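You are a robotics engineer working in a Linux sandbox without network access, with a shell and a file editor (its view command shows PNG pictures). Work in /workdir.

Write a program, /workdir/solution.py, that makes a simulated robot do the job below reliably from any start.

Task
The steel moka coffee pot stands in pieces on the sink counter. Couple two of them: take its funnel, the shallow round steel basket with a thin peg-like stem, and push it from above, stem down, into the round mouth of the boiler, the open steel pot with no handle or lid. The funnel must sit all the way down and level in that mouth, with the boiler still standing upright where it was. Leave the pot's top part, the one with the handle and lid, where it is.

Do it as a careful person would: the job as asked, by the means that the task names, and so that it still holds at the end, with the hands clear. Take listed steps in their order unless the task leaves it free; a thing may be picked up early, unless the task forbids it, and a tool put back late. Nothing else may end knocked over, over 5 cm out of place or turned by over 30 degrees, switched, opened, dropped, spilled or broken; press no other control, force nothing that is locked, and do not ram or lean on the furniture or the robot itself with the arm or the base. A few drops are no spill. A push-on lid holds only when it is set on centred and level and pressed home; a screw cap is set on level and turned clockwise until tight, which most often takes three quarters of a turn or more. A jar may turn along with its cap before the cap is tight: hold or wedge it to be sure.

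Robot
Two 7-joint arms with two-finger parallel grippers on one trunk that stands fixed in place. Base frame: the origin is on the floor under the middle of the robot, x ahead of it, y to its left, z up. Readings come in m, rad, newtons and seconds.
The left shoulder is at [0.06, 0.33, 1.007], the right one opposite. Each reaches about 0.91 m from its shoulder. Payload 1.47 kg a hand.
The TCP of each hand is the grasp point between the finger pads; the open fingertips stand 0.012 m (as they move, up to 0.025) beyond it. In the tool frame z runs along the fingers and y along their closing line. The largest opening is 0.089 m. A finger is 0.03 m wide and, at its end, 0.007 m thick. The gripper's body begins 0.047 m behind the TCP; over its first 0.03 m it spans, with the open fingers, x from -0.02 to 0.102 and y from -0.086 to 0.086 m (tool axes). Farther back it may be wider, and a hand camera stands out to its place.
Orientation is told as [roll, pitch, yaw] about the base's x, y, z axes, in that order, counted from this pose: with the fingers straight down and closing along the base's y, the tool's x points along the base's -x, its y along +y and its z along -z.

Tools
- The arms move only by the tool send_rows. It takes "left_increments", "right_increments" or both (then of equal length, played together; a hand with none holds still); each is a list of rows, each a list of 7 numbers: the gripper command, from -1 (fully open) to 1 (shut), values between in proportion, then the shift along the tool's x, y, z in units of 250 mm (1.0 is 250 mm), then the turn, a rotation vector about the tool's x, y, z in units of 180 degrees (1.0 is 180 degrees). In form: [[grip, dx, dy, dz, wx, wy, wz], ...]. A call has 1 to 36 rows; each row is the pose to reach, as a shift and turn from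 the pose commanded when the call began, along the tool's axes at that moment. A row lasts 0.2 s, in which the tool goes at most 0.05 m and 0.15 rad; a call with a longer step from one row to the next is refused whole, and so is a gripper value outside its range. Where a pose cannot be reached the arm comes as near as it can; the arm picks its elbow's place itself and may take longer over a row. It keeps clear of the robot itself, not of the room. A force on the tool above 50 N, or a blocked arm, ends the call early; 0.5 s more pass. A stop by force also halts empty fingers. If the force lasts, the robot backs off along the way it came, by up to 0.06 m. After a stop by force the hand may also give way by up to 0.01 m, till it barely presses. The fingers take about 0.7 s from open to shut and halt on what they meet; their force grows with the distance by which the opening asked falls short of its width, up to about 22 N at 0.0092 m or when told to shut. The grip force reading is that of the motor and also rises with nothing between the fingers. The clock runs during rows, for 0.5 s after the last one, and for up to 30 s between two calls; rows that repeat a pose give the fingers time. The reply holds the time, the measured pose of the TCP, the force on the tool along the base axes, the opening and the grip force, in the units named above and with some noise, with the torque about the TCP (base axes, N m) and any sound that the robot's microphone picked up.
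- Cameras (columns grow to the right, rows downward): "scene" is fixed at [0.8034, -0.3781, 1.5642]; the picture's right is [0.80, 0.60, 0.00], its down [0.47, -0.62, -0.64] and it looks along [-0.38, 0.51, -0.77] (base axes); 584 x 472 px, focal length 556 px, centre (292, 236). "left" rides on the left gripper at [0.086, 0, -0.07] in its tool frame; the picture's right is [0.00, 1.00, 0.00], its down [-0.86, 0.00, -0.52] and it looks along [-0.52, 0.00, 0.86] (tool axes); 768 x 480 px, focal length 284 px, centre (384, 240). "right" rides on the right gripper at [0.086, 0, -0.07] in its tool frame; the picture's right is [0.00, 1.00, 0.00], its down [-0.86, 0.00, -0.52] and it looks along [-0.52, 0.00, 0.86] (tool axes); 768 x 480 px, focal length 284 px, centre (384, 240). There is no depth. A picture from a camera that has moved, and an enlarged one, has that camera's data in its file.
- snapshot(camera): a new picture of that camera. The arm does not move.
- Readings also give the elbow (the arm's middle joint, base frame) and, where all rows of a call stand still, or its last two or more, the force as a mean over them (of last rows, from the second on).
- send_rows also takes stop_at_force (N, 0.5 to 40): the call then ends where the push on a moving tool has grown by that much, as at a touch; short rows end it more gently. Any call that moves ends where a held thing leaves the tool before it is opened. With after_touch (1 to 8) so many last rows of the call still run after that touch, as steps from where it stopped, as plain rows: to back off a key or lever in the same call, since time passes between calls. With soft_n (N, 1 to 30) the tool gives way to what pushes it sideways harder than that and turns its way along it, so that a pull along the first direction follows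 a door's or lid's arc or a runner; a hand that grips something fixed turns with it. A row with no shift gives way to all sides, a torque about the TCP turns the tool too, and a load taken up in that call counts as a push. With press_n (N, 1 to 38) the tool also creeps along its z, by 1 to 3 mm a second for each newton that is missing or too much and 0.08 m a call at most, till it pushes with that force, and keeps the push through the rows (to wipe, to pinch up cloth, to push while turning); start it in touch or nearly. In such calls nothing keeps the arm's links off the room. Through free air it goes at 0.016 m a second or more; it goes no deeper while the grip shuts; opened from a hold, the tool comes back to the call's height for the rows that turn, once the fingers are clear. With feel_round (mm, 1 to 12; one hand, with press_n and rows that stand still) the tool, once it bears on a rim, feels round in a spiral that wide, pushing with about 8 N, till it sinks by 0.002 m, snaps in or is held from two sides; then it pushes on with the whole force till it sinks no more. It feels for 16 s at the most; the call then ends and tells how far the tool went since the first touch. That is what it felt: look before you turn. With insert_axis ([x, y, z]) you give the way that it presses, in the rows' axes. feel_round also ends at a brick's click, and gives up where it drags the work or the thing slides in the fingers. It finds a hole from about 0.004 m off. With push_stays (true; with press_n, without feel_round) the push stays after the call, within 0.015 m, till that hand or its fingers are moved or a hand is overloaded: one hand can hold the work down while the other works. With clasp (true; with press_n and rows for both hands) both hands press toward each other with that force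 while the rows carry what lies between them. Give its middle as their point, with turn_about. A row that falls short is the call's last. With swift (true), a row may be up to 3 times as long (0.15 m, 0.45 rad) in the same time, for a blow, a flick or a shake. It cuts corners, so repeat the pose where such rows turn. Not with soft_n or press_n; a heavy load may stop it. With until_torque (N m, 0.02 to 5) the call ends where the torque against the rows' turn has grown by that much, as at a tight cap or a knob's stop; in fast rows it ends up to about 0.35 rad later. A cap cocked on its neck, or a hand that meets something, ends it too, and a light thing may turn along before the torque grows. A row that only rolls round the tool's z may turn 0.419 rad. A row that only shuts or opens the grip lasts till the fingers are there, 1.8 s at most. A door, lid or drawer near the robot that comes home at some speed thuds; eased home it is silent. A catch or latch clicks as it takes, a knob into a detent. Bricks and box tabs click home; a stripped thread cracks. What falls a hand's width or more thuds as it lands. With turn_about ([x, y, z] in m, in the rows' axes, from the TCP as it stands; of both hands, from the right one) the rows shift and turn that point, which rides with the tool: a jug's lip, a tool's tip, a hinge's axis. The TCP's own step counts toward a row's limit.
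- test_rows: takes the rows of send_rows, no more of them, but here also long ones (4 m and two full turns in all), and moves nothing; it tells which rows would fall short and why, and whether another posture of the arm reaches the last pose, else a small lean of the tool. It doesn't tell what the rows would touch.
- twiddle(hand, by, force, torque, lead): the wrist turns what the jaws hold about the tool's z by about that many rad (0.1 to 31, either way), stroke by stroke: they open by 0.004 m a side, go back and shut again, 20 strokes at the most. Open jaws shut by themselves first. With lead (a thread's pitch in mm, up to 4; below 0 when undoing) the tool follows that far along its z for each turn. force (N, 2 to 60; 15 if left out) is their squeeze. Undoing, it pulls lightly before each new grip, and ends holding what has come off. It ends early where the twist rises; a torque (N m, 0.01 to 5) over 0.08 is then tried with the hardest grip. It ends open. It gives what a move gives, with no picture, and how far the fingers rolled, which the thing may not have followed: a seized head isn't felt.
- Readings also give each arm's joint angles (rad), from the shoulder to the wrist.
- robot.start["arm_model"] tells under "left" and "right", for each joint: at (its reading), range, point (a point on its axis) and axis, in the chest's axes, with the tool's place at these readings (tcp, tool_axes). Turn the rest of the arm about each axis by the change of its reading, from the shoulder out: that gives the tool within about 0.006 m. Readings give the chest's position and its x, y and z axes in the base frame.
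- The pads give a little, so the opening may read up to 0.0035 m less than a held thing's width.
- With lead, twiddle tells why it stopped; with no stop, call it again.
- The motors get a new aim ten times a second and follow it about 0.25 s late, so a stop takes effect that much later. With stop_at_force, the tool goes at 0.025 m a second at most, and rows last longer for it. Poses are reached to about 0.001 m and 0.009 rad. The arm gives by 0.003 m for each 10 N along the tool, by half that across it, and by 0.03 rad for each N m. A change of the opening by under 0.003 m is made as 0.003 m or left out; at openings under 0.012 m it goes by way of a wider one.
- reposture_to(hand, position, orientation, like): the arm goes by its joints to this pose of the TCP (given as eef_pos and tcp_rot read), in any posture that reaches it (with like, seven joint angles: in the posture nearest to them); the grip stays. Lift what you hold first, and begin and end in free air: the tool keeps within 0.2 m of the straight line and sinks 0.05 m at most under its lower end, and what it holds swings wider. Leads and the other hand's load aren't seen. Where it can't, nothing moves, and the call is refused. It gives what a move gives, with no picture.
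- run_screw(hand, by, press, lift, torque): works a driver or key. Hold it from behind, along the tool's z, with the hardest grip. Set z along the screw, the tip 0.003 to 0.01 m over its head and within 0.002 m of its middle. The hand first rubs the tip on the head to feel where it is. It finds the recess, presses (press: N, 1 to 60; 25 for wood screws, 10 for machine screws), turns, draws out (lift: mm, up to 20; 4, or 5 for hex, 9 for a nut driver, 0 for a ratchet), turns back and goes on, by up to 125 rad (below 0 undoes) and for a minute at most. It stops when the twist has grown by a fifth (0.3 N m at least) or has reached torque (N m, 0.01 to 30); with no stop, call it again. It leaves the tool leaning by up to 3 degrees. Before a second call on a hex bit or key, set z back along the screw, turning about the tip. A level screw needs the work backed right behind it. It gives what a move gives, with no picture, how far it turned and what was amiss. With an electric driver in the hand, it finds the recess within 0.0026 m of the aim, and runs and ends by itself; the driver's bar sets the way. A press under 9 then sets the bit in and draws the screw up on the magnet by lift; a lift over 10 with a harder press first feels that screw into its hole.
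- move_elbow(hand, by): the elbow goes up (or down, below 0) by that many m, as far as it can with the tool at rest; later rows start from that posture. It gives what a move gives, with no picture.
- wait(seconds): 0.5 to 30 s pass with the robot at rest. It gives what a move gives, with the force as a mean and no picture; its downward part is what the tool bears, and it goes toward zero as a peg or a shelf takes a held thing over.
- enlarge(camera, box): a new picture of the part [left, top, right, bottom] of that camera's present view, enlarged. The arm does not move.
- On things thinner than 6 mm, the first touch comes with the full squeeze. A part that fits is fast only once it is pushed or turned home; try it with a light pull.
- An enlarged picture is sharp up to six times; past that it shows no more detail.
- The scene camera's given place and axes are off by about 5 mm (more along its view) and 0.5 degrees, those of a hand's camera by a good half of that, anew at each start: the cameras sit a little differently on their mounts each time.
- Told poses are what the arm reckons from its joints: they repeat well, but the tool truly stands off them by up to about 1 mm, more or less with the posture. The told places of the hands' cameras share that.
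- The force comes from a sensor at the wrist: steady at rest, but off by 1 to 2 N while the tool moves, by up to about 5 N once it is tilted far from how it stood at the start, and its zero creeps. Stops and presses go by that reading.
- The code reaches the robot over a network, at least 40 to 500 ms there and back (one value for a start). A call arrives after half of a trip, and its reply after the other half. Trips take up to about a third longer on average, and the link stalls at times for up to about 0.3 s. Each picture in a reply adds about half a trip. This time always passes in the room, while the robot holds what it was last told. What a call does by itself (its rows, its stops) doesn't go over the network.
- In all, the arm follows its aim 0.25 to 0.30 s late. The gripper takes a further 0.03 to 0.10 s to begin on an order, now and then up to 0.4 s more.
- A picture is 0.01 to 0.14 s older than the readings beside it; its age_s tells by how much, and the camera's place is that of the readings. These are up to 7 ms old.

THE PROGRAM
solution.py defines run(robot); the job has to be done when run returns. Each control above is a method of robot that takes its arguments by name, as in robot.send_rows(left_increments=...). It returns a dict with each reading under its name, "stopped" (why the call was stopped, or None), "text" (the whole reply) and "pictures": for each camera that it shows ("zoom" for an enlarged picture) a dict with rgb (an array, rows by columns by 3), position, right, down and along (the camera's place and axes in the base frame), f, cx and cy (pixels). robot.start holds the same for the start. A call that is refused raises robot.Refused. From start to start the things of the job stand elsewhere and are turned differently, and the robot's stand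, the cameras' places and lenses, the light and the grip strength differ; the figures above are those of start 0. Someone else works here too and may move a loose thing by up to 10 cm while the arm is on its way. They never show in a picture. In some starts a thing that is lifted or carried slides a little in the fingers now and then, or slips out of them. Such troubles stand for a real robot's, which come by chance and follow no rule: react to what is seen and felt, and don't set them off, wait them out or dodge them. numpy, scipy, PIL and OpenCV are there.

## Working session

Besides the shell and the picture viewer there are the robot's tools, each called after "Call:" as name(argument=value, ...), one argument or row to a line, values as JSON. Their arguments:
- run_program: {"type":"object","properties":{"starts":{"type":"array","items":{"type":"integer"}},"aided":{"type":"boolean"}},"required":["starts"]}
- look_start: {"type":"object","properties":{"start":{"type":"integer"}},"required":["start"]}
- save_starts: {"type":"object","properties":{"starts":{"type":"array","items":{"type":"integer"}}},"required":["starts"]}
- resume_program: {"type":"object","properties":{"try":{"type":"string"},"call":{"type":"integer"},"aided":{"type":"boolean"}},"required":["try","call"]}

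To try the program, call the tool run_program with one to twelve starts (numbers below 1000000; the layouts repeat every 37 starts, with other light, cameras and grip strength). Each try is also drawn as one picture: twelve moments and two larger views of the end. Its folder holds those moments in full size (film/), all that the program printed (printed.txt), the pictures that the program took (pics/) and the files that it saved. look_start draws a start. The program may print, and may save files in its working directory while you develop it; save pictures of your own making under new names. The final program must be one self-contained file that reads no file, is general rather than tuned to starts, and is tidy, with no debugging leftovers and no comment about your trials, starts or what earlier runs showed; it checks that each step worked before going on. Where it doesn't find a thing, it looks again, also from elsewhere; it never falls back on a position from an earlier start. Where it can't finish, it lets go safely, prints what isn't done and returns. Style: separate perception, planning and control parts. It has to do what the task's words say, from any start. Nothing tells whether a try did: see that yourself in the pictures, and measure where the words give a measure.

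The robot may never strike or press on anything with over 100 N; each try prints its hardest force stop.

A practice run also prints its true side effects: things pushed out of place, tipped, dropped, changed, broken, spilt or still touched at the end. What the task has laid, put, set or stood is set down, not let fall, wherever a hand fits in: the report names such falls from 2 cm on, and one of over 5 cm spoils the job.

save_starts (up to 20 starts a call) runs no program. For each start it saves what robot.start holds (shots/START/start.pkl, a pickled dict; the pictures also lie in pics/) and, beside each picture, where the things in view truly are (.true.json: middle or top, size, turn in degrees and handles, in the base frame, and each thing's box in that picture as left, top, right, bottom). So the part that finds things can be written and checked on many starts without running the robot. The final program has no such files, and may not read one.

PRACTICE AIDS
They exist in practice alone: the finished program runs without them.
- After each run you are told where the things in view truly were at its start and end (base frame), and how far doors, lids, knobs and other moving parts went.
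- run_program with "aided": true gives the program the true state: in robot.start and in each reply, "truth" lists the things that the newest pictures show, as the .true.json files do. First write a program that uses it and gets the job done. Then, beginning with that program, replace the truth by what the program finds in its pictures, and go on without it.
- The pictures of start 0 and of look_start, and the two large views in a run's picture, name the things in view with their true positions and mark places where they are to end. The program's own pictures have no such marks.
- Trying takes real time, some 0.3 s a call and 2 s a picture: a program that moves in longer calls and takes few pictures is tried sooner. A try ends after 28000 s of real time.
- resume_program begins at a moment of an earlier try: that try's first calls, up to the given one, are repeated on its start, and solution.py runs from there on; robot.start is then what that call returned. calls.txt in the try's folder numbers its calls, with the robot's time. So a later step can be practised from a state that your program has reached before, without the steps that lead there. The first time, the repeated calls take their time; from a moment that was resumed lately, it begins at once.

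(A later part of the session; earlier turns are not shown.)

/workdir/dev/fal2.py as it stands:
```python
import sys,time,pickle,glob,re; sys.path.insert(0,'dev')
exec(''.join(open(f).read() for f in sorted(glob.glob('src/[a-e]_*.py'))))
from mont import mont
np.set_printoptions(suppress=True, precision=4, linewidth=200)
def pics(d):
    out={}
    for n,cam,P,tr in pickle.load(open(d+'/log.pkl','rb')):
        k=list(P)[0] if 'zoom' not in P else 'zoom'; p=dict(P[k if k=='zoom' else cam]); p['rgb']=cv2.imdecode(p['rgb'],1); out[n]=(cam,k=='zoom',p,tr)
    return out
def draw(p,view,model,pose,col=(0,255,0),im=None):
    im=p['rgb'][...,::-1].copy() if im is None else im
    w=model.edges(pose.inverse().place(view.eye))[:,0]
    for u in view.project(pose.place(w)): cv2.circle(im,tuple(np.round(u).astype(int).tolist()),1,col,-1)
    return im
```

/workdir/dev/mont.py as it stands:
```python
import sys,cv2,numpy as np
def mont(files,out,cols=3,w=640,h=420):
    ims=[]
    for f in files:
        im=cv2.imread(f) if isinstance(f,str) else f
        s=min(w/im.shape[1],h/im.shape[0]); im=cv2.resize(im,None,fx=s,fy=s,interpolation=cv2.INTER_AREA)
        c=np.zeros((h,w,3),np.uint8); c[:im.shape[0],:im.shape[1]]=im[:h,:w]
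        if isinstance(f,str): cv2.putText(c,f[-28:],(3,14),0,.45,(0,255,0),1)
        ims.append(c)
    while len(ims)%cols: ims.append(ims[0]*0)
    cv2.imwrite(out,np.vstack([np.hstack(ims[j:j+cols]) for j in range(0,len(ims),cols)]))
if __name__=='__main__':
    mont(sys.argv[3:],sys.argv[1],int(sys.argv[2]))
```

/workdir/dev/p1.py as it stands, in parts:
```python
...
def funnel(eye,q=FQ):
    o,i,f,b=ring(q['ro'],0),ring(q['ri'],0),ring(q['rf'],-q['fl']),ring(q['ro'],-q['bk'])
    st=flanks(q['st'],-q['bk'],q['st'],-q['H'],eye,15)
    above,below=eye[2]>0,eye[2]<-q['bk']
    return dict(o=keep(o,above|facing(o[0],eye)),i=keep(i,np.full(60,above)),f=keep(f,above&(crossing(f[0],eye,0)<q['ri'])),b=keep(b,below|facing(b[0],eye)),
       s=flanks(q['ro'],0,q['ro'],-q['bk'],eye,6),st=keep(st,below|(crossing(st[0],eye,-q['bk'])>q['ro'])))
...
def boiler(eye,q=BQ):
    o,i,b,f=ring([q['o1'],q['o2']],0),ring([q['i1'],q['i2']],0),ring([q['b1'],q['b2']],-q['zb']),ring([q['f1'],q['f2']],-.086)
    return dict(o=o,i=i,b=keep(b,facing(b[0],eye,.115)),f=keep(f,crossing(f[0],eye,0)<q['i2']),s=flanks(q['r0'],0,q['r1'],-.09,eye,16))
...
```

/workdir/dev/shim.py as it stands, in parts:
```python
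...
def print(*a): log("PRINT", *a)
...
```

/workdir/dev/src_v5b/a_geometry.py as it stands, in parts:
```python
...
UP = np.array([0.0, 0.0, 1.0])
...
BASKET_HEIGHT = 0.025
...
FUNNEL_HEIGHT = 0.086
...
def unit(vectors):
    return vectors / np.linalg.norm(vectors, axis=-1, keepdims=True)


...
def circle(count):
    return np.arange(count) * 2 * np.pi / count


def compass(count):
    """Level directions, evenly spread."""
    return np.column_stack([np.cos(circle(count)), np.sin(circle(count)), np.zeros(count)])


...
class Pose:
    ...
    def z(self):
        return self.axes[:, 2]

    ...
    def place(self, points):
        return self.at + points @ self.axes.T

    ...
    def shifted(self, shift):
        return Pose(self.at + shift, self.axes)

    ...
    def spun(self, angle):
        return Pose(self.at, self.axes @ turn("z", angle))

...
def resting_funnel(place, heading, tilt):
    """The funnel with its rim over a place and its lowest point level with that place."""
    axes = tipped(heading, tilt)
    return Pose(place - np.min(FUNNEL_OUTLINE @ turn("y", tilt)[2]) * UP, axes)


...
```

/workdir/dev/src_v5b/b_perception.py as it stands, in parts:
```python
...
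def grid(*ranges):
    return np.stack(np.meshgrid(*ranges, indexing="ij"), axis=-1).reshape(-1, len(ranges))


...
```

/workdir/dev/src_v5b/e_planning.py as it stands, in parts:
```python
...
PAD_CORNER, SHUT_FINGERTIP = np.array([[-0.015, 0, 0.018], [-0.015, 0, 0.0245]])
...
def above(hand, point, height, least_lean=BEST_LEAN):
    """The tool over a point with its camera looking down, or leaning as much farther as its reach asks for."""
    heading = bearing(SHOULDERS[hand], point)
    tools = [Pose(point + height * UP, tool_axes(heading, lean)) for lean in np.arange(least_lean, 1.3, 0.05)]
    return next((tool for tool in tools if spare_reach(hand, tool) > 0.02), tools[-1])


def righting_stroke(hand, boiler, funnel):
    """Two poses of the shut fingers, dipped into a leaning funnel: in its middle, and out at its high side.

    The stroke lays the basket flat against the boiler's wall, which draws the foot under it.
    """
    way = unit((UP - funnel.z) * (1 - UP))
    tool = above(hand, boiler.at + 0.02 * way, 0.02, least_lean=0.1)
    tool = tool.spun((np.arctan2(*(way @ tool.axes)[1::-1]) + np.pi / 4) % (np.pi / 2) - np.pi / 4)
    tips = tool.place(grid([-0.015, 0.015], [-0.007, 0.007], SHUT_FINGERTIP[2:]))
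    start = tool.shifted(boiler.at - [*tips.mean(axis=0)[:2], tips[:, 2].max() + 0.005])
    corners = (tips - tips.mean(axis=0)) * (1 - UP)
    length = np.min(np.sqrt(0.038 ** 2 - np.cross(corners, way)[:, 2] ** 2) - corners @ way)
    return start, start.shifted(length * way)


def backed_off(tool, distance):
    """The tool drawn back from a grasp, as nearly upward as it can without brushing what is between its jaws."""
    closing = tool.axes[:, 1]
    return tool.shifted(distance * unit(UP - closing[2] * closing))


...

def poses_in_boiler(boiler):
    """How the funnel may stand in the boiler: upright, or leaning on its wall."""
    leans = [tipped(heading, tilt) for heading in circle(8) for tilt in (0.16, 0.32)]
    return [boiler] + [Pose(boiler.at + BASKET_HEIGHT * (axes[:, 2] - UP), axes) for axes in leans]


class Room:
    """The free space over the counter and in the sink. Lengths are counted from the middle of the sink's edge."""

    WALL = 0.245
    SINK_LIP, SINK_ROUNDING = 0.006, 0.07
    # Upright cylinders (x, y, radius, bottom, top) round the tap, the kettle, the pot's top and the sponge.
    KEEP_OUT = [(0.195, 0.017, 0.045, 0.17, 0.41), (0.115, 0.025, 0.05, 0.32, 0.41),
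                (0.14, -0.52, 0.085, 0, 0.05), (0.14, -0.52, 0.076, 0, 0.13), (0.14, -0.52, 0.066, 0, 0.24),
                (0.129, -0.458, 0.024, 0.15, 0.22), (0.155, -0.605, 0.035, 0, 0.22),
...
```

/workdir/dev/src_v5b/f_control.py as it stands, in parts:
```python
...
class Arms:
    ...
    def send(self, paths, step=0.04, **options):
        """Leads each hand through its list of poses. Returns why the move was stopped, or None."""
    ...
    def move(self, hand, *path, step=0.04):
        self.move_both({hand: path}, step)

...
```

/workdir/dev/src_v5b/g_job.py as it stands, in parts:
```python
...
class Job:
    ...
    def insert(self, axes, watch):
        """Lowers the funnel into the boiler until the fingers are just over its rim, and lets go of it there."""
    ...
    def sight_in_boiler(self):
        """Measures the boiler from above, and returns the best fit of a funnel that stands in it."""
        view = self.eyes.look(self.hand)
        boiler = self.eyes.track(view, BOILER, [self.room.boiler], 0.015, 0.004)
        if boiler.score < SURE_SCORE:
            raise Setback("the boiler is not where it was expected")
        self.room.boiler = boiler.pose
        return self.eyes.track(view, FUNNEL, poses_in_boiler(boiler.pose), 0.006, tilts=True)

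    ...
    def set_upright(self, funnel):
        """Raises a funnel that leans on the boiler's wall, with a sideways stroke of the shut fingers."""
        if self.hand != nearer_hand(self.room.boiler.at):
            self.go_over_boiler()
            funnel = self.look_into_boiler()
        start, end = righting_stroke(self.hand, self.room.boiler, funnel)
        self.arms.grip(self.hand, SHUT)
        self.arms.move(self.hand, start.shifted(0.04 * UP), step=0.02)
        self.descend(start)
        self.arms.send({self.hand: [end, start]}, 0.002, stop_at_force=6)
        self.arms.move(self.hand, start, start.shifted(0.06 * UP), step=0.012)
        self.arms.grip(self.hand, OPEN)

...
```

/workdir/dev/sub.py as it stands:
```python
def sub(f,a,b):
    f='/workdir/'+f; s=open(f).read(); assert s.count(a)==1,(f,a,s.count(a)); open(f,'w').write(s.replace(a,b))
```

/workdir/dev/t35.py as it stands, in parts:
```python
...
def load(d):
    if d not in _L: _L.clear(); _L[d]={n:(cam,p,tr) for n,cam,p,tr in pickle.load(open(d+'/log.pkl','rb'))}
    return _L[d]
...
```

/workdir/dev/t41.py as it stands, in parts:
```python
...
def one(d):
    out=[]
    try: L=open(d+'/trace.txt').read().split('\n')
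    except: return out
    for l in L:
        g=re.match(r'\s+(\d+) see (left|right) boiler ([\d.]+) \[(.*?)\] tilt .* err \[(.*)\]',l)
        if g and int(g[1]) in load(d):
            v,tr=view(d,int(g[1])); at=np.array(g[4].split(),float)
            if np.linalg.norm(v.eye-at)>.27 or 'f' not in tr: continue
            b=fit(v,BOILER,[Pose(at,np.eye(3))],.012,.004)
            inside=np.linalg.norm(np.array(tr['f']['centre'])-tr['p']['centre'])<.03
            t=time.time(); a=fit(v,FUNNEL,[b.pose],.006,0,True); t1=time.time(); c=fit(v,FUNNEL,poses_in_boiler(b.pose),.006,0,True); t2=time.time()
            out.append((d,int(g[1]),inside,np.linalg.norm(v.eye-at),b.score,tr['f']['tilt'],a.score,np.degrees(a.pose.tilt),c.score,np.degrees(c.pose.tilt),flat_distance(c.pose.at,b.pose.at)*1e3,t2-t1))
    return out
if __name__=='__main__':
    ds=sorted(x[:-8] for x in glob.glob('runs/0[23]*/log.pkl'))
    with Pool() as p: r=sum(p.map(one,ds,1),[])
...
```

View /workdir/dev/o.png

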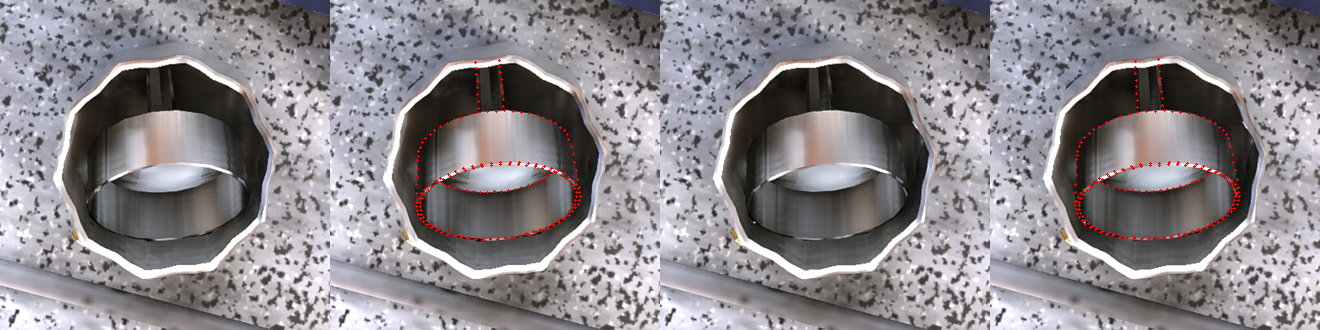

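```bash
cd /workdir && sed -n '/INJECTED/,$p' runs/045_start1021/trace.txt | cut -c1-210 | grep -v "see scene" | head -70; for s in 1020 1022 1024 1025 1026 1027; do grep -B3 -A3 INJECTED runs/045_start$s/trace.txt | cut -c1-60 | tr '\n' '|'; echo; done
```

```text
PRINT Looking again, as INJECTED DROP.
33 t=46.1 r 2 [ 0.7303 -0.1889  1.0598] F [-0.2, 0.2, -1.1] w 0.0887 0.0 f[0.73, -0.185, 0.897] t16 p[0.733, -0.19, 0.895] t0  
34 t=47.0 r 1 [ 0.7303 -0.1886  1.0598] F [-0.5, 0.1, 0.0] w 0.0887 0.1 f[0.73, -0.185, 0.897] t16 p[0.733, -0.19, 0.895] t0  
35 t=49.8 l 10 [0.4198 0.25   1.1809] F [0.2, 0.8, 1.3] w 0.0887 0.0 f[0.73, -0.185, 0.897] t16 p[0.733, -0.19, 0.895] t0  
35 t=49.8 r 10 [ 0.42   -0.25    1.1802] F [-0.2, 0.0, -0.1] w 0.0887 0.0 f[0.73, -0.185, 0.897] t16 p[0.733, -0.19, 0.895] t0  
    39 see left boiler 0.91 [ 0.7341 -0.1902  0.9384] tilt 0.0 err [ 1.1 -0.2 -1.6]
    40 see right boiler 0.84 [ 0.7339 -0.1917  0.9387] tilt 0.0 err [ 0.9 -1.7 -1.3]
42 t=58.0 l 9 [0.3593 0.4993 1.2001] F [-0.4, 0.5, 1.4] w 0.0887 0.0 f[0.73, -0.185, 0.897] t16 p[0.733, -0.19, 0.895] t0  
42 t=58.0 r 9 [ 0.7342 -0.1892  1.0604] F [0.1, 0.0, 0.1] w 0.0887 0.0 f[0.73, -0.185, 0.897] t16 p[0.733, -0.19, 0.895] t0  
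    44 see right boiler 1.01 [ 0.7328 -0.1906  0.9397] tilt 0.0 err [-0.2 -0.6 -0.3]
    45 see right funnel 0.81 [ 0.7326 -0.197   0.9384] tilt 15.8 err [-0.6 -0.7  0.1]
46 t=61.4 l 1 [0.3601 0.4999 1.2001] F [-0.5, 0.4, 1.2] w 0.0887 0.1 f[0.73, -0.185, 0.897] t16 p[0.733, -0.19, 0.895] t0  
46 t=61.4 r 1 [ 0.7325 -0.1898  1.0587] F [-0.4, -0.3, 0.0] w 0.0887 0.1 f[0.73, -0.185, 0.897] t16 p[0.733, -0.19, 0.895] t0  
47 t=62.6 r 3 [ 0.7339 -0.1911  1.0141] F [-0.4, -0.2, 0.3] w 0.0887 0.0 f[0.73, -0.185, 0.897] t16 p[0.733, -0.19, 0.895] t0  
    48 see right boiler 0.96 [ 0.7323 -0.1905  0.9393] tilt 0.0 err [-0.7 -0.5 -0.7]
    48 see right funnel 0.76 [ 0.7323 -0.1967  0.9381] tilt 15.4 err [-1.3 -0.8 -0.4]
49 t=65.3 r 1 [ 0.7339 -0.1908  1.0146] F [-0.2, -0.2, 0.4] w 0.0 22.7 f[0.73, -0.185, 0.897] t16 p[0.733, -0.19, 0.895] t0  
50 t=66.9 r 4 [ 0.73   -0.1911  0.9975] F [0.1, -0.2, 0.1] w 0.0 22.4 f[0.73, -0.185, 0.897] t16 p[0.733, -0.19, 0.895] t0  
51 t=69.4 r 9 [ 0.7294 -0.191   0.9571] F [-0.1, 0.1, 0.1] w 0.0 22.9 f[0.73, -0.185, 0.897] t16 p[0.733, -0.19, 0.895] t0  
52 t=75.6 r 28 [ 0.7298 -0.1917  0.9573] F [-0.1, -0.1, 0.0] w 0.0 22.4 f[0.73, -0.177, 0.897] t5 p[0.732, -0.183, 0.895] t0  
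53 t=78.3 r 10 [ 0.7306 -0.1904  1.0163] F [-0.1, -0.2, -0.2] w 0.0 22.5 f[0.73, -0.177, 0.897] t5 p[0.732, -0.183, 0.895] t0  
54 t=79.8 r 1 [ 0.7302 -0.1897  1.017 ] F [0.0, -0.3, 0.3] w 0.0887 0.1 f[0.73, -0.177, 0.897] t5 p[0.732, -0.183, 0.895] t0  
55 t=81.8 r 6 [ 0.7321 -0.1913  1.0147] F [-0.3, -0.3, -0.1] w 0.0887 0.0 f[0.73, -0.177, 0.897] t5 p[0.732, -0.183, 0.895] t0  
    56 see right boiler 0.96 [ 0.7315 -0.1834  0.9392] tilt 0.0 err [-0.5 -0.4 -0.8]
    56 see right funnel 0.8 [ 0.7319 -0.1809  0.9392] tilt 6.3 err [-1.3 -0.4 -0.5]
57 t=84.5 r 1 [ 0.7323 -0.1913  1.0144] F [-0.5, -0.1, -0.1] w 0.0 22.4 f[0.73, -0.177, 0.897] t5 p[0.732, -0.183, 0.895] t0  
58 t=86.3 r 6 [ 0.7288 -0.1847  0.9974] F [-0.1, -0.3, 0.0] w 0.0 22.7 f[0.73, -0.177, 0.897] t5 p[0.732, -0.183, 0.895] t0  
59 t=88.8 r 9 [ 0.7294 -0.1834  0.9557] F [-0.1, 0.0, 0.2] w 0.0 22.5 f[0.73, -0.177, 0.897] t5 p[0.732, -0.183, 0.895] t0  
60 t=95.1 r 28 [ 0.7289 -0.1844  0.9576] F [-0.4, 0.2, 0.1] w 0.0 23.0 f[0.723, -0.173, 0.897] t4 p[0.725, -0.178, 0.895] t0  
61 t=97.7 r 10 [ 0.7295 -0.1839  1.0168] F [-0.1, -0.2, -0.3] w 0.0 22.5 f[0.723, -0.173, 0.897] t4 p[0.725, -0.178, 0.895] t0  
62 t=99.2 r 1 [ 0.7295 -0.1838  1.0166] F [-0.1, -0.3, -0.1] w 0.0887 0.0 f[0.723, -0.173, 0.897] t4 p[0.725, -0.178, 0.895] t0  
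63 t=101.2 r 7 [ 0.7304 -0.1832  1.0154] F [0.3, -0.5, -0.6] w 0.0887 0.2 f[0.723, -0.173, 0.897] t4 p[0.725, -0.178, 0.895] t0  
    64 see right boiler 1.0 [ 0.7246 -0.1788  0.9392] tilt 0.0 err [-0.4 -0.8 -0.8]
    64 see right funnel 0.85 [ 0.7235 -0.1775  0.9392] tilt 4.9 err [-1.  -1.2 -0.7]
65 t=103.7 r 1 [ 0.7304 -0.183   1.0149] F [-0.2, -0.2, -0.1] w 0.0 22.4 f[0.723, -0.173, 0.897] t4 p[0.725, -0.178, 0.895] t0  
66 t=105.1 r 3 [ 0.7222 -0.1776  0.9868] F [-0.2, -0.1, 0.3] w 0.0 22.6 f[0.723, -0.173, 0.897] t4 p[0.725, -0.178, 0.895] t0  
67 t=111.0 r 28 [ 0.7229 -0.1777  0.9446] F [-0.4, -0.4, 0.6] w 0.0 23.3 f[0.723, -0.173, 0.897] t4 p[0.725, -0.178, 0.895] t0 stopped in row 26 (right hand): the force on the tool changed by as much as was ask
68 t=112.3 r 3 [ 0.7202 -0.1733  0.945 ] F [0.5, -1.5, 2.1] w 0.0 22.6 f[0.723, -0.173, 0.897] t4 p[0.725, -0.178, 0.895] t0  
69 t=113.7 r 4 [ 0.72   -0.1727  1.0063] F [-0.4, -0.3, -0.2] w 0.0 22.6 f[0.723, -0.173, 0.897] t4 p[0.725, -0.178, 0.895] t0  
70 t=115.2 r 1 [ 0.7205 -0.1731  1.0061] F [-0.4, 0.0, -0.3] w 0.0887 0.0 f[0.723, -0.173, 0.897] t4 p[0.725, -0.178, 0.895] t0  
71 t=116.2 r 2 [ 0.7245 -0.1781  1.0149] F [-1.0, -0.1, 0.2] w 0.0887 0.1 f[0.723, -0.173, 0.897] t4 p[0.725, -0.178, 0.895] t0  
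    72 see right boiler 1.0 [ 0.7245 -0.178   0.9393] tilt 0.0 err [-0.5  0.  -0.7]
    72 see right funnel 0.83 [ 0.7233 -0.1765  0.9393] tilt 4.3 err [-1.3 -0.7 -0.6]
PRINT The funnel sits all the way down and level in the boiler.
73 t=120.0 l 10 [0.4198 0.2497 1.18  ] F [0.4, 0.7, 1.2] w 0.0887 0.1 f[0.723, -0.173, 0.897] t4 p[0.725, -0.178, 0.895] t0  
73 t=120.0 r 10 [ 0.4191 -0.2485  1.1783] F [-0.6, 0.0, 0.3] w 0.0887 0.0 f[0.723, -0.173, 0.897] t4 p[0.725, -0.178, 0.895] t0  
END f[0.723, -0.173, 0.897] t4 p[0.725, -0.178, 0.895] t0
DROP 0.1199729783614682 [0.0046 0.004  0.    ] 5.33944093229|31 t=48.7 l 2 [ 0.6189 -0.2092  1.0627] F [0.2, -1.0, 0.1] w|32 t=50.2 l 1 [ 0.6189 -0.2091  1.0624] F [0.0, -0.9, 0.2] w|PRINT Looking again, as INJECTED DROP.|34 t=54.0 l 1 [ 0.6189 -0.209   1.0624] F [0.1, -1.0, 0.2] w|35 t=55.0 l 1 [ 0.619  -0.209   1.0624] F [0.1, -0.9, 0.2] w|36 t=59.5 l 14 [0.4188 0.249  1.179 ] F [0.5, -0.1, -0.5] w |
DROP 0.06971259038150603 [-0.0013  0.0051 -0.    ] 2.9247899|31 t=42.9 r 2 [ 0.6776 -0.1136  1.0104] F [0.0, 0.4, 0.1] w |32 t=44.3 r 1 [ 0.6776 -0.1133  1.0108] F [-0.3, 0.3, 0.3] w|PRINT Looking again, as INJECTED DROP.|34 t=48.4 r 3 [ 0.6777 -0.1124  1.0606] F [-0.2, -0.1, 0.3] |35 t=49.4 r 1 [ 0.6776 -0.1122  1.0604] F [-0.3, 0.2, 0.1] w|36 t=51.9 l 9 [0.4201 0.2497 1.1796] F [0.4, 0.3, 0.0] w 0.0|
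DROP 0.08868050269094661 [0.0052 0.0029 0.    ] 13.847056874|31 t=45.2 l 2 [ 0.6511 -0.1287  1.0317] F [0.0, 0.1, -0.7] w|32 t=46.5 l 1 [ 0.651  -0.1292  1.0311] F [0.0, 0.1, 0.0] w |PRINT Looking again, as INJECTED DROP.|34 t=50.6 l 2 [ 0.6494 -0.1317  1.0594] F [-0.2, 0.1, -0.5] |35 t=51.7 l 1 [ 0.6492 -0.132   1.0594] F [0.1, 0.0, -0.3] w|36 t=55.1 l 12 [0.4204 0.25   1.1799] F [0.0, 0.1, -0.3] w 0|
DROP 0.09567616417218047 [-0.0037  0.0163  0.    ] 7.0686784|31 t=36.6 l 1 [0.7018 0.0614 1.0354] F [-0.2, 0.1, -0.7] w 0|32 t=37.9 l 1 [0.7018 0.0612 1.0355] F [-0.1, 0.2, -0.1] w 0|PRINT Looking again, as INJECTED DROP.|34 t=41.5 l 2 [0.7019 0.0614 1.0605] F [-0.1, 0.1, -0.4] w 0|35 t=42.3 l 1 [0.7019 0.0613 1.0603] F [-0.1, 0.1, -0.3] w 0|36 t=45.1 l 10 [0.4193 0.2508 1.1783] F [0.0, -0.3, -0.3] w |
DROP 0.08119636323665877 [-0.0081 -0.0099  0.    ] 1.0236293|31 t=36.7 l 2 [ 0.6927 -0.0836  1.021 ] F [-0.4, 0.1, -0.3] |32 t=37.7 l 1 [ 0.6935 -0.0831  1.0209] F [0.2, 0.0, 0.0] w |PRINT Looking again, as INJECTED DROP.|34 t=41.3 l 2 [ 0.6926 -0.0841  1.0595] F [0.2, 0.1, -0.4] w|35 t=42.1 l 1 [ 0.6929 -0.0839  1.0597] F [0.1, 0.0, -0.2] w|36 t=45.3 l 12 [0.4201 0.2503 1.1817] F [-0.2, -0.2, 0.5] w |
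DROP 0.07215888117930251 [-0.0034 -0.0029 -0.    ] 13.617134|31 t=37.7 l 3 [ 0.5971 -0.0733  1.0128] F [0.3, -0.3, 0.9] w|32 t=39.5 l 1 [ 0.5967 -0.0744  1.0116] F [0.1, 0.0, 0.9] w |PRINT Looking again, as INJECTED DROP.|34 t=43.4 l 3 [ 0.5965 -0.0735  1.0605] F [-0.2, -0.5, 0.6] |35 t=44.2 l 1 [ 0.5964 -0.0738  1.0601] F [-0.3, -0.5, 0.6] |36 t=47.7 l 10 [0.4196 0.249  1.1799] F [0.1, 0.5, 0.5] w 0.|
```

```bash
cd /workdir; cat dev/tilts.py; cat dev/ends.py; ls dev
```

```text
exec(open('dev/fal2.py').read())
import json
ims=[]; out=[]
for d in sorted(sum([glob.glob(f'runs/{r}_start*') for r in sys.argv[1:]],[])):
    f=sorted(glob.glob(d+'/pics/*.png'))[-1]; p=json.load(open(f[:-4]+'.json')); p=p.get('camera',p) if isinstance(p.get('camera'),dict) else p
    im=cv2.imread(f); p['rgb']=im[...,::-1].copy(); v=View('left',p,np.zeros(3))
    ray=np.linalg.inv(v.matrix)@[384,290,1]; g=v.eye+ray*(.94-v.eye[2])/ray[2]
    b=fit(v,BOILER,[Pose(g,np.eye(3))],.025,.004); u=fit(v,FUNNEL,[b.pose],.006,0,True)
    out.append(f"{d[14:]}: {np.degrees(u.pose.tilt):.1f}deg s{u.score:.2f}")
    c=v.project(b.pose.at).astype(int); im=im[c[1]-90:c[1]+90,c[0]-100:c[0]+100].copy(); cv2.putText(im,d[14:],(3,16),0,.6,(0,255,0),2); ims.append(im)
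print(' | '.join(out)); mont(ims[-24:],'dev/o.png',6,200,180)
import sys,glob,cv2,numpy as np; sys.path.insert(0,'dev')
from mont import mont
ims=[]
for d in sorted(glob.glob(f'runs/{sys.argv[1]}_start*')):
    f=sorted(glob.glob(d+'/pics/*.png'))[-1]; im=cv2.imread(f); h,w=im.shape[:2]
    im=im[max(0,h//2-150):h//2+110,w//2-150:w//2+150].copy(); cv2.putText(im,d[14:],(3,16),0,.6,(0,255,0),2); ims.append(im)
mont(ims,'dev/o.png',4,300,260)
build.sh
c139.pkl
core.py
data.py
e1.py
e2.py
e3.py
e4.py
e5.py
ends.py
ends032.png
fal.py
fal2.py
final_v4.py
fing.py
held.pkl
inb.pkl
layouts.py
lib0.py
list.py
meas.py
mkset.py
mont.py
o.png
o2.png
p1.py
p2.py
patch.py
resume.py
s1.py
s2.py
s3.py
s4.py
s5.py
s6.py
s7.py
s8.py
set20.pkl
shim.py
src_v1
src_v2
src_v3
src_v4
src_v5a
src_v5b
sub.py
t1.py
t10.py
t11.py
t12.py
t13.py
t14.py
t2.py
t20.py
t21.py
t22.py
t23.py
t24.py
t25.py
t3.py
t30.py
t31.py
t32.py
t33.py
t34.py
t35.py
t36.py
t37.py
t38.py
t39.py
t4.py
t40.py
t41.py
t42.py
t43.py
t44.py
t5.py
t6.py
t7.py
t8.py
t9.py
t9p.py
tilts.py
v1.py
v2.py
v3.py
x1.py
x10.py
x11.py
x12.py
x13.py
x14.py
x15.py
x16.py
x2.py
x3.py
x4.py
x5.py
x6.py
x7.py
x8.py
x9.py
```

```bash
cd /workdir && python - <<'E'
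import sys; sys.path.insert(0,'dev')
from sub import sub
s=open('src/e_planning.py').read()
a=s.index('def righting_stroke'); b=s.index('def backed_off')
s=s[:a]+'''def righting_stroke(hand, boiler, funnel):
    """Two poses of the shut fingers, dipped into a leaning funnel: in its mouth, and out at its high side.

    The stroke lays the basket flat against the boiler's wall, which draws the foot under it.
    """
    way = unit((UP - funnel.z) * (1 - UP))
    tool = above(hand, boiler.at + 0.02 * way, 0.02, least_lean=0.1)
    tool = tool.spun(np.arctan2(*(way @ tool.axes)[1::-1]) % np.pi - np.pi / 2)
    tips = tool.place(grid([-0.015, 0.015], [-0.007, 0.007], SHUT_FINGERTIP[2:]))
    at_rim = tips + np.outer(tips[:, 2].max() + 0.005 - tips[:, 2], tool.z / tool.z[2])
    corners = (np.vstack([tips, at_rim]) - at_rim.mean(axis=0)) * (1 - UP)
    length = np.min(np.sqrt(0.038 ** 2 - np.cross(corners, way)[:, 2] ** 2) - corners @ way)
    middle = tool.shifted(boiler.at - at_rim.mean(axis=0))
    return middle.shifted(-np.sin(funnel.tilt) * (BASKET_HEIGHT * way + 0.008 * UP)), middle.shifted(length * way)


'''+s[b:]
a=s.index('def poses_in_boiler'); b=s.index('class Room')
s=s[:a]+'''def poses_in_boiler(boiler):
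    """How the funnel may stand in the boiler: upright, or leaning with the floor of its basket near the axis."""
    floor = boiler.at - FUNNEL_HEIGHT * UP
    return [boiler] + [resting_funnel(floor + BASKET_HEIGHT * np.sin(tilt) * way, heading, tilt)
                       for tilt, count in ((0.16, 8), (0.32, 8), (0.55, 12), (0.85, 24))
                       for heading, way in zip(circle(count), compass(count))]


'''+s[b:]
open('src/e_planning.py','w').write(s)
sub('src/g_job.py','''        self.arms.send({self.hand: [end, start]}, 0.002, stop_at_force=6)
        self.arms.move(self.hand, start, start.shifted(0.06 * UP), step=0.012)
''','''        self.arms.send({self.hand: [end]}, 0.002, stop_at_force=6)
        clear = self.tool.shifted((start.at - self.tool.at) / 3)
        self.arms.move(self.hand, clear, clear.shifted(0.06 * UP), step=0.012)
''')
sub('src/g_job.py','poses_in_boiler(boiler.pose), 0.006, tilts=True)','poses_in_boiler(boiler.pose), 0.006, 0.002, tilts=True)')
E
sed -i 's/c=fit(v,FUNNEL,poses_in_boiler(b.pose),.006,0,True)/c=fit(v,FUNNEL,poses_in_boiler(b.pose),.006,.002,True)/; s#runs/0\[23\]\*/log.pkl#runs/0[234]*/log.pkl#' dev/t41.py; time python dev/t41.py | tail -60
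```

```text
runs/045_start1020 681 [ 0.23  1.07 44.    0.46  0.47  0.94 43.55 15.73  1.33]
runs/045_start1020 703 [ 0.19  1.02 44.    0.52  1.15  0.87 43.42 15.71  1.32]
runs/045_start1020 715 [ 0.23  1.07 44.    0.47  7.18  0.9  43.63 15.69  1.37]
runs/045_start1020 737 [ 0.18  1.02 44.    0.53  1.47  0.85 43.46 15.55  1.34]
runs/045_start1021 44 [ 0.23  1.01 16.    0.64 11.64  0.81 15.65  6.34  1.63]
runs/045_start1021 48 [ 0.18  0.96 16.    0.74 16.05  0.76 15.38  6.18  1.43]
runs/045_start1021 56 [0.18 0.96 5.   0.8  6.29 0.83 3.95 3.06 1.34]
runs/045_start1022 45 [ 0.23  1.05 45.    0.47  2.03  0.87 44.29 15.71  1.34]
runs/045_start1022 74 [ 0.23  1.03 45.    0.46  3.6   0.88 44.27 15.65  1.34]
runs/045_start1022 96 [ 0.19  1.03 45.    0.56 12.4   0.81 44.17 15.81  1.31]
runs/045_start1022 104 [ 0.18  1.02 45.    0.52  8.14  0.81 45.51 16.67  1.3 ]
runs/045_start1022 120 [ 0.23  1.03 47.    0.5   9.72  0.87 46.87 17.67  1.35]
runs/045_start1022 142 [ 0.19  1.03 47.    0.52  9.79  0.83 47.52 18.1   1.32]
runs/045_start1022 154 [ 0.23  1.   47.    0.52  9.08  0.85 47.15 17.71  1.53]
runs/045_start1022 183 [ 0.23  1.01 47.    0.44  2.75  0.92 47.02 17.69  1.54]
runs/045_start1022 205 [ 0.19  1.05 47.    0.49 13.07  0.79 47.38 17.9   1.65]
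runs/045_start1022 217 [ 0.23  1.   47.    0.44  7.72  0.9  46.99 17.71  1.48]
runs/045_start1022 246 [ 0.23  1.03 47.    0.5   9.5   0.89 46.92 17.7   1.35]
runs/045_start1022 268 [ 0.19  1.03 47.    0.47 10.84  0.82 47.17 17.96  1.3 ]
runs/045_start1022 280 [ 0.23  1.   47.    0.44  7.15  0.9  46.92 17.71  1.33]
runs/045_start1022 302 [ 0.19  1.03 47.    0.5   7.78  0.81 47.24 17.91  1.3 ]
runs/045_start1022 314 [ 0.23  1.02 47.    0.5  10.33  0.84 46.87 17.66  1.34]
runs/045_start1022 336 [ 0.19  1.06 47.    0.51 13.37  0.75 47.58 17.95  1.35]
runs/045_start1022 348 [ 0.23  1.   47.    0.49  9.95  0.86 47.04 17.72  1.41]
runs/045_start1022 377 [ 0.23  1.04 47.    0.51  9.29  0.85 47.14 17.65  1.39]
runs/045_start1022 399 [ 0.19  1.04 47.    0.5   9.9   0.82 47.34 17.95  1.24]
runs/045_start1022 411 [ 0.23  1.03 47.    0.5   9.45  0.85 47.08 17.69  1.25]
runs/045_start1022 433 [ 0.19  1.03 47.    0.53  9.6   0.84 47.28 17.98  1.24]
runs/045_start1022 445 [ 0.23  1.03 47.    0.45  4.7   0.87 46.91 17.66  1.23]
runs/045_start1022 467 [ 0.19  1.03 47.    0.49 10.46  0.78 47.43 17.97  1.23]
runs/045_start1022 479 [ 0.23  1.01 47.    0.5   8.68  0.89 47.05 17.76  1.43]
runs/045_start1022 508 [ 0.23  1.02 47.    0.5  10.16  0.87 47.01 17.66  1.34]
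runs/045_start1022 530 [ 0.18  1.04 47.    0.47  2.3   0.84 47.45 17.87  1.3 ]
runs/045_start1022 542 [ 0.23  1.01 47.    0.52  9.74  0.84 47.09 17.67  1.32]
runs/045_start1022 571 [ 0.22  1.02 47.    0.51  9.09  0.85 46.86 17.73  1.34]
runs/045_start1022 593 [ 0.19  1.06 47.    0.49  2.71  0.81 47.19 18.07  1.31]
runs/045_start1022 605 [ 0.23  1.02 47.    0.47  3.09  0.84 47.02 17.7   1.32]
runs/045_start1022 634 [ 0.23  1.02 47.    0.48  3.22  0.85 47.01 17.7   1.39]
runs/045_start1022 656 [ 0.18  1.05 47.    0.5   9.55  0.79 47.19 17.92  1.35]
runs/045_start1022 668 [ 0.23  1.   47.    0.47  5.74  0.89 46.87 17.69  1.45]
runs/045_start1022 697 [ 0.23  1.04 47.    0.48  1.68  0.9  46.94 17.74  1.33]
runs/045_start1022 719 [ 0.19  1.   47.    0.48  3.19  0.83 47.48 17.94  1.3 ]
runs/045_start1022 731 [ 0.23  1.01 47.    0.49  9.31  0.88 46.82 17.66  1.35]
runs/045_start1022 760 [ 0.23  1.03 47.    0.5   9.15  0.87 47.05 17.71  1.32]
runs/045_start1022 789 [ 0.23  1.01 47.    0.47  8.94  0.87 47.03 17.68  1.44]
runs/045_start1023 263 [ 0.23  1.03 52.    0.43  8.53  0.76 51.82 21.01  1.53]
runs/045_start1023 291 [ 0.23  1.02 52.    0.42  9.41  0.76 51.85 21.06  1.4 ]
runs/045_start1023 320 [ 0.23  1.02 52.    0.4   7.11  0.78 51.75 21.02  1.33]
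runs/045_start1024 45 [ 0.23  1.07 51.    0.41  9.13  0.83 51.6  21.11  1.39]
runs/045_start1024 74 [ 0.23  1.04 51.    0.39  4.14  0.83 51.65 21.05  1.33]
runs/045_start1025 45 [ 0.23  0.95 51.    0.43 11.43  0.82 50.47 21.01  1.52]
runs/045_start1025 74 [ 0.23  0.97 51.    0.42 12.24  0.79 50.42 20.97  1.52]
runs/045_start1025 98 [ 0.23  0.96 51.    0.45  9.52  0.78 50.4  21.07  1.52]
runs/045_start1025 119 [ 0.23  0.97 51.    0.43 12.35  0.83 50.34 21.03  1.38]
runs/045_start1025 148 [ 0.23  0.97 51.    0.4  12.52  0.8  50.24 21.    1.44]
runs/045_start1025 177 [ 0.23  0.96 51.    0.41  9.22  0.8  50.42 20.96  1.39]
runs/045_start1026 45 [ 0.23  1.03 52.    0.46  7.21  0.78 51.29 21.15  1.39]
runs/045_start1026 74 [ 0.23  1.04 52.    0.44  6.61  0.79 51.47 21.07  1.61]
runs/045_start1026 103 [ 0.23  1.04 52.    0.42  9.37  0.75 51.3  21.12  1.42]
runs/045_start1027 45 [ 0.23  0.98 51.    0.46 15.05  0.9  51.14 21.03  1.31]
real	6m34.205s
user	12m36.461s
sys	0m6.140s
```

```bash
cd /workdir && python - <<'E'
import pickle,numpy as np
np.set_printoptions(suppress=True,linewidth=200)
r=pickle.load(open('dev/inb.pkl','rb'))
A=np.array([x[2:] for x in r],float); print('cols: in dist bscore truetilt | level score tilt | all score tilt off time')
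for k in (0,1): print(k,(A[:,0]==k).sum()); print(np.percentile(A[A[:,0]==k],[0,5,50,95,100],axis=0).round(2))
for x in r:
    if x[2] and (abs(x[9]-x[5])>2 or x[8]<.7): print(x[0],x[1],np.round(x[3:],2))
for x in r:
    if not x[2] and x[8]>.53: print('EMPTY',x[0],x[1],np.round(x[3:],2))
E
```

```text
cols: in dist bscore truetilt | level score tilt | all score tilt off time
0 248
[[  0.     0.18   0.87   0.     0.27   0.77   0.29   0.39   5.33   1.16]
 [  0.     0.22   0.92   0.     0.3    2.46   0.37   3.89   6.05   1.23]
 [  0.     0.23   1.01  65.     0.36   5.85   0.42   8.07   6.98   1.32]
 [  0.     0.23   1.07 166.     0.43  11.71   0.46  19.23   9.03   1.53]
 [  0.     0.23   1.11 180.     0.55  16.06   0.55  57.81  27.85   2.04]]
1 222
[[ 1.    0.17  0.83  0.    0.39  0.13  0.74  0.05  0.16  1.12]
 [ 1.    0.18  0.86  0.    0.43  0.4   0.77  0.46  0.65  1.22]
 [ 1.    0.19  1.    4.5   0.74  1.84  0.85  6.22  5.04  1.31]
 [ 1.    0.23  1.07 51.    0.88 13.04  0.93 50.42 21.01  1.51]
 [ 1.    0.23  1.08 52.    0.99 19.57  0.99 51.85 21.15  1.65]]
runs/020_start127 254 [0.18 1.03 0.   0.78 0.78 0.87 2.43 2.8  1.17]
runs/023_start138 92 [0.19 0.94 0.   0.86 0.29 0.93 2.04 0.47 1.21]
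runs/024_start144 80 [0.19 0.95 0.   0.78 0.58 0.85 2.47 2.67 1.28]
runs/024_start144 87 [0.18 0.97 0.   0.77 0.97 0.84 5.85 2.89 1.26]
runs/029_start153 118 [0.18 0.88 0.   0.79 0.97 0.86 2.92 2.06 1.27]
runs/029_start153 125 [0.18 0.88 0.   0.76 0.85 0.86 3.21 2.16 1.3 ]
runs/029_start154 103 [0.18 0.9  2.   0.8  2.67 0.83 4.64 2.99 1.35]
runs/029_start156 118 [0.19 0.92 0.   0.75 0.85 0.85 2.72 1.09 1.14]
runs/029_start156 125 [0.18 0.92 0.   0.74 0.79 0.84 2.67 1.26 1.12]
runs/034_start159 68 [0.19 0.89 0.   0.79 0.84 0.87 2.79 2.48 1.26]
runs/034_start169 68 [0.18 0.97 0.   0.82 1.4  0.88 3.38 1.37 1.29]
runs/034_start169 75 [0.18 0.99 0.   0.83 1.73 0.9  3.32 1.76 1.29]
runs/038_start154 80 [ 0.19  0.9  19.    0.65  2.31  0.74 15.63  8.22  1.28]
runs/038_start154 350 [ 0.18  0.9  19.    0.69  6.9   0.74 21.19  7.14  1.3 ]
runs/038_start187 116 [0.19 1.03 0.   0.82 0.68 0.87 7.39 0.34 1.18]
runs/042_start1001 111 [0.18 0.99 0.   0.78 1.49 0.83 6.94 1.16 1.29]
runs/042_start1001 118 [0.18 1.   0.   0.75 1.56 0.84 6.6  1.34 1.3 ]
runs/042_start1002 45 [0.18 1.04 0.   0.8  1.23 0.85 5.84 1.01 1.35]
runs/042_start1003 158 [0.18 1.03 0.   0.82 0.6  0.86 3.6  0.7  1.28]
runs/042_start1006 38 [0.19 0.94 0.   0.82 1.82 0.88 3.75 2.72 1.33]
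runs/042_start1006 45 [0.18 0.96 0.   0.85 0.91 0.88 2.56 1.85 1.34]
runs/042_start1007 38 [0.18 0.99 0.   0.78 0.42 0.89 3.2  1.16 1.31]
runs/042_start1007 45 [0.19 1.01 0.   0.78 0.36 0.88 3.84 0.84 1.41]
runs/044_start1015 323 [0.19 1.   0.   0.86 1.23 0.91 2.41 1.78 1.42]
runs/044_start1015 330 [0.18 0.98 0.   0.86 2.18 0.9  2.39 1.81 1.5 ]
runs/044_start1016 91 [0.18 0.93 0.   0.79 1.16 0.87 2.35 3.47 1.34]
EMPTY runs/023_start134 126 [ 0.18  1.09 65.    0.54  4.73  0.54  5.74  8.28  1.26]
EMPTY runs/023_start134 133 [ 0.19  1.07 65.    0.55  4.51  0.55  4.6   8.25  1.23]
EMPTY runs/023_start134 140 [ 0.18  1.08 65.    0.54  5.98  0.53  4.89  8.12  1.26]
EMPTY runs/023_start134 147 [ 0.18  1.05 65.    0.55  5.01  0.54  5.29  8.24  1.25]
```

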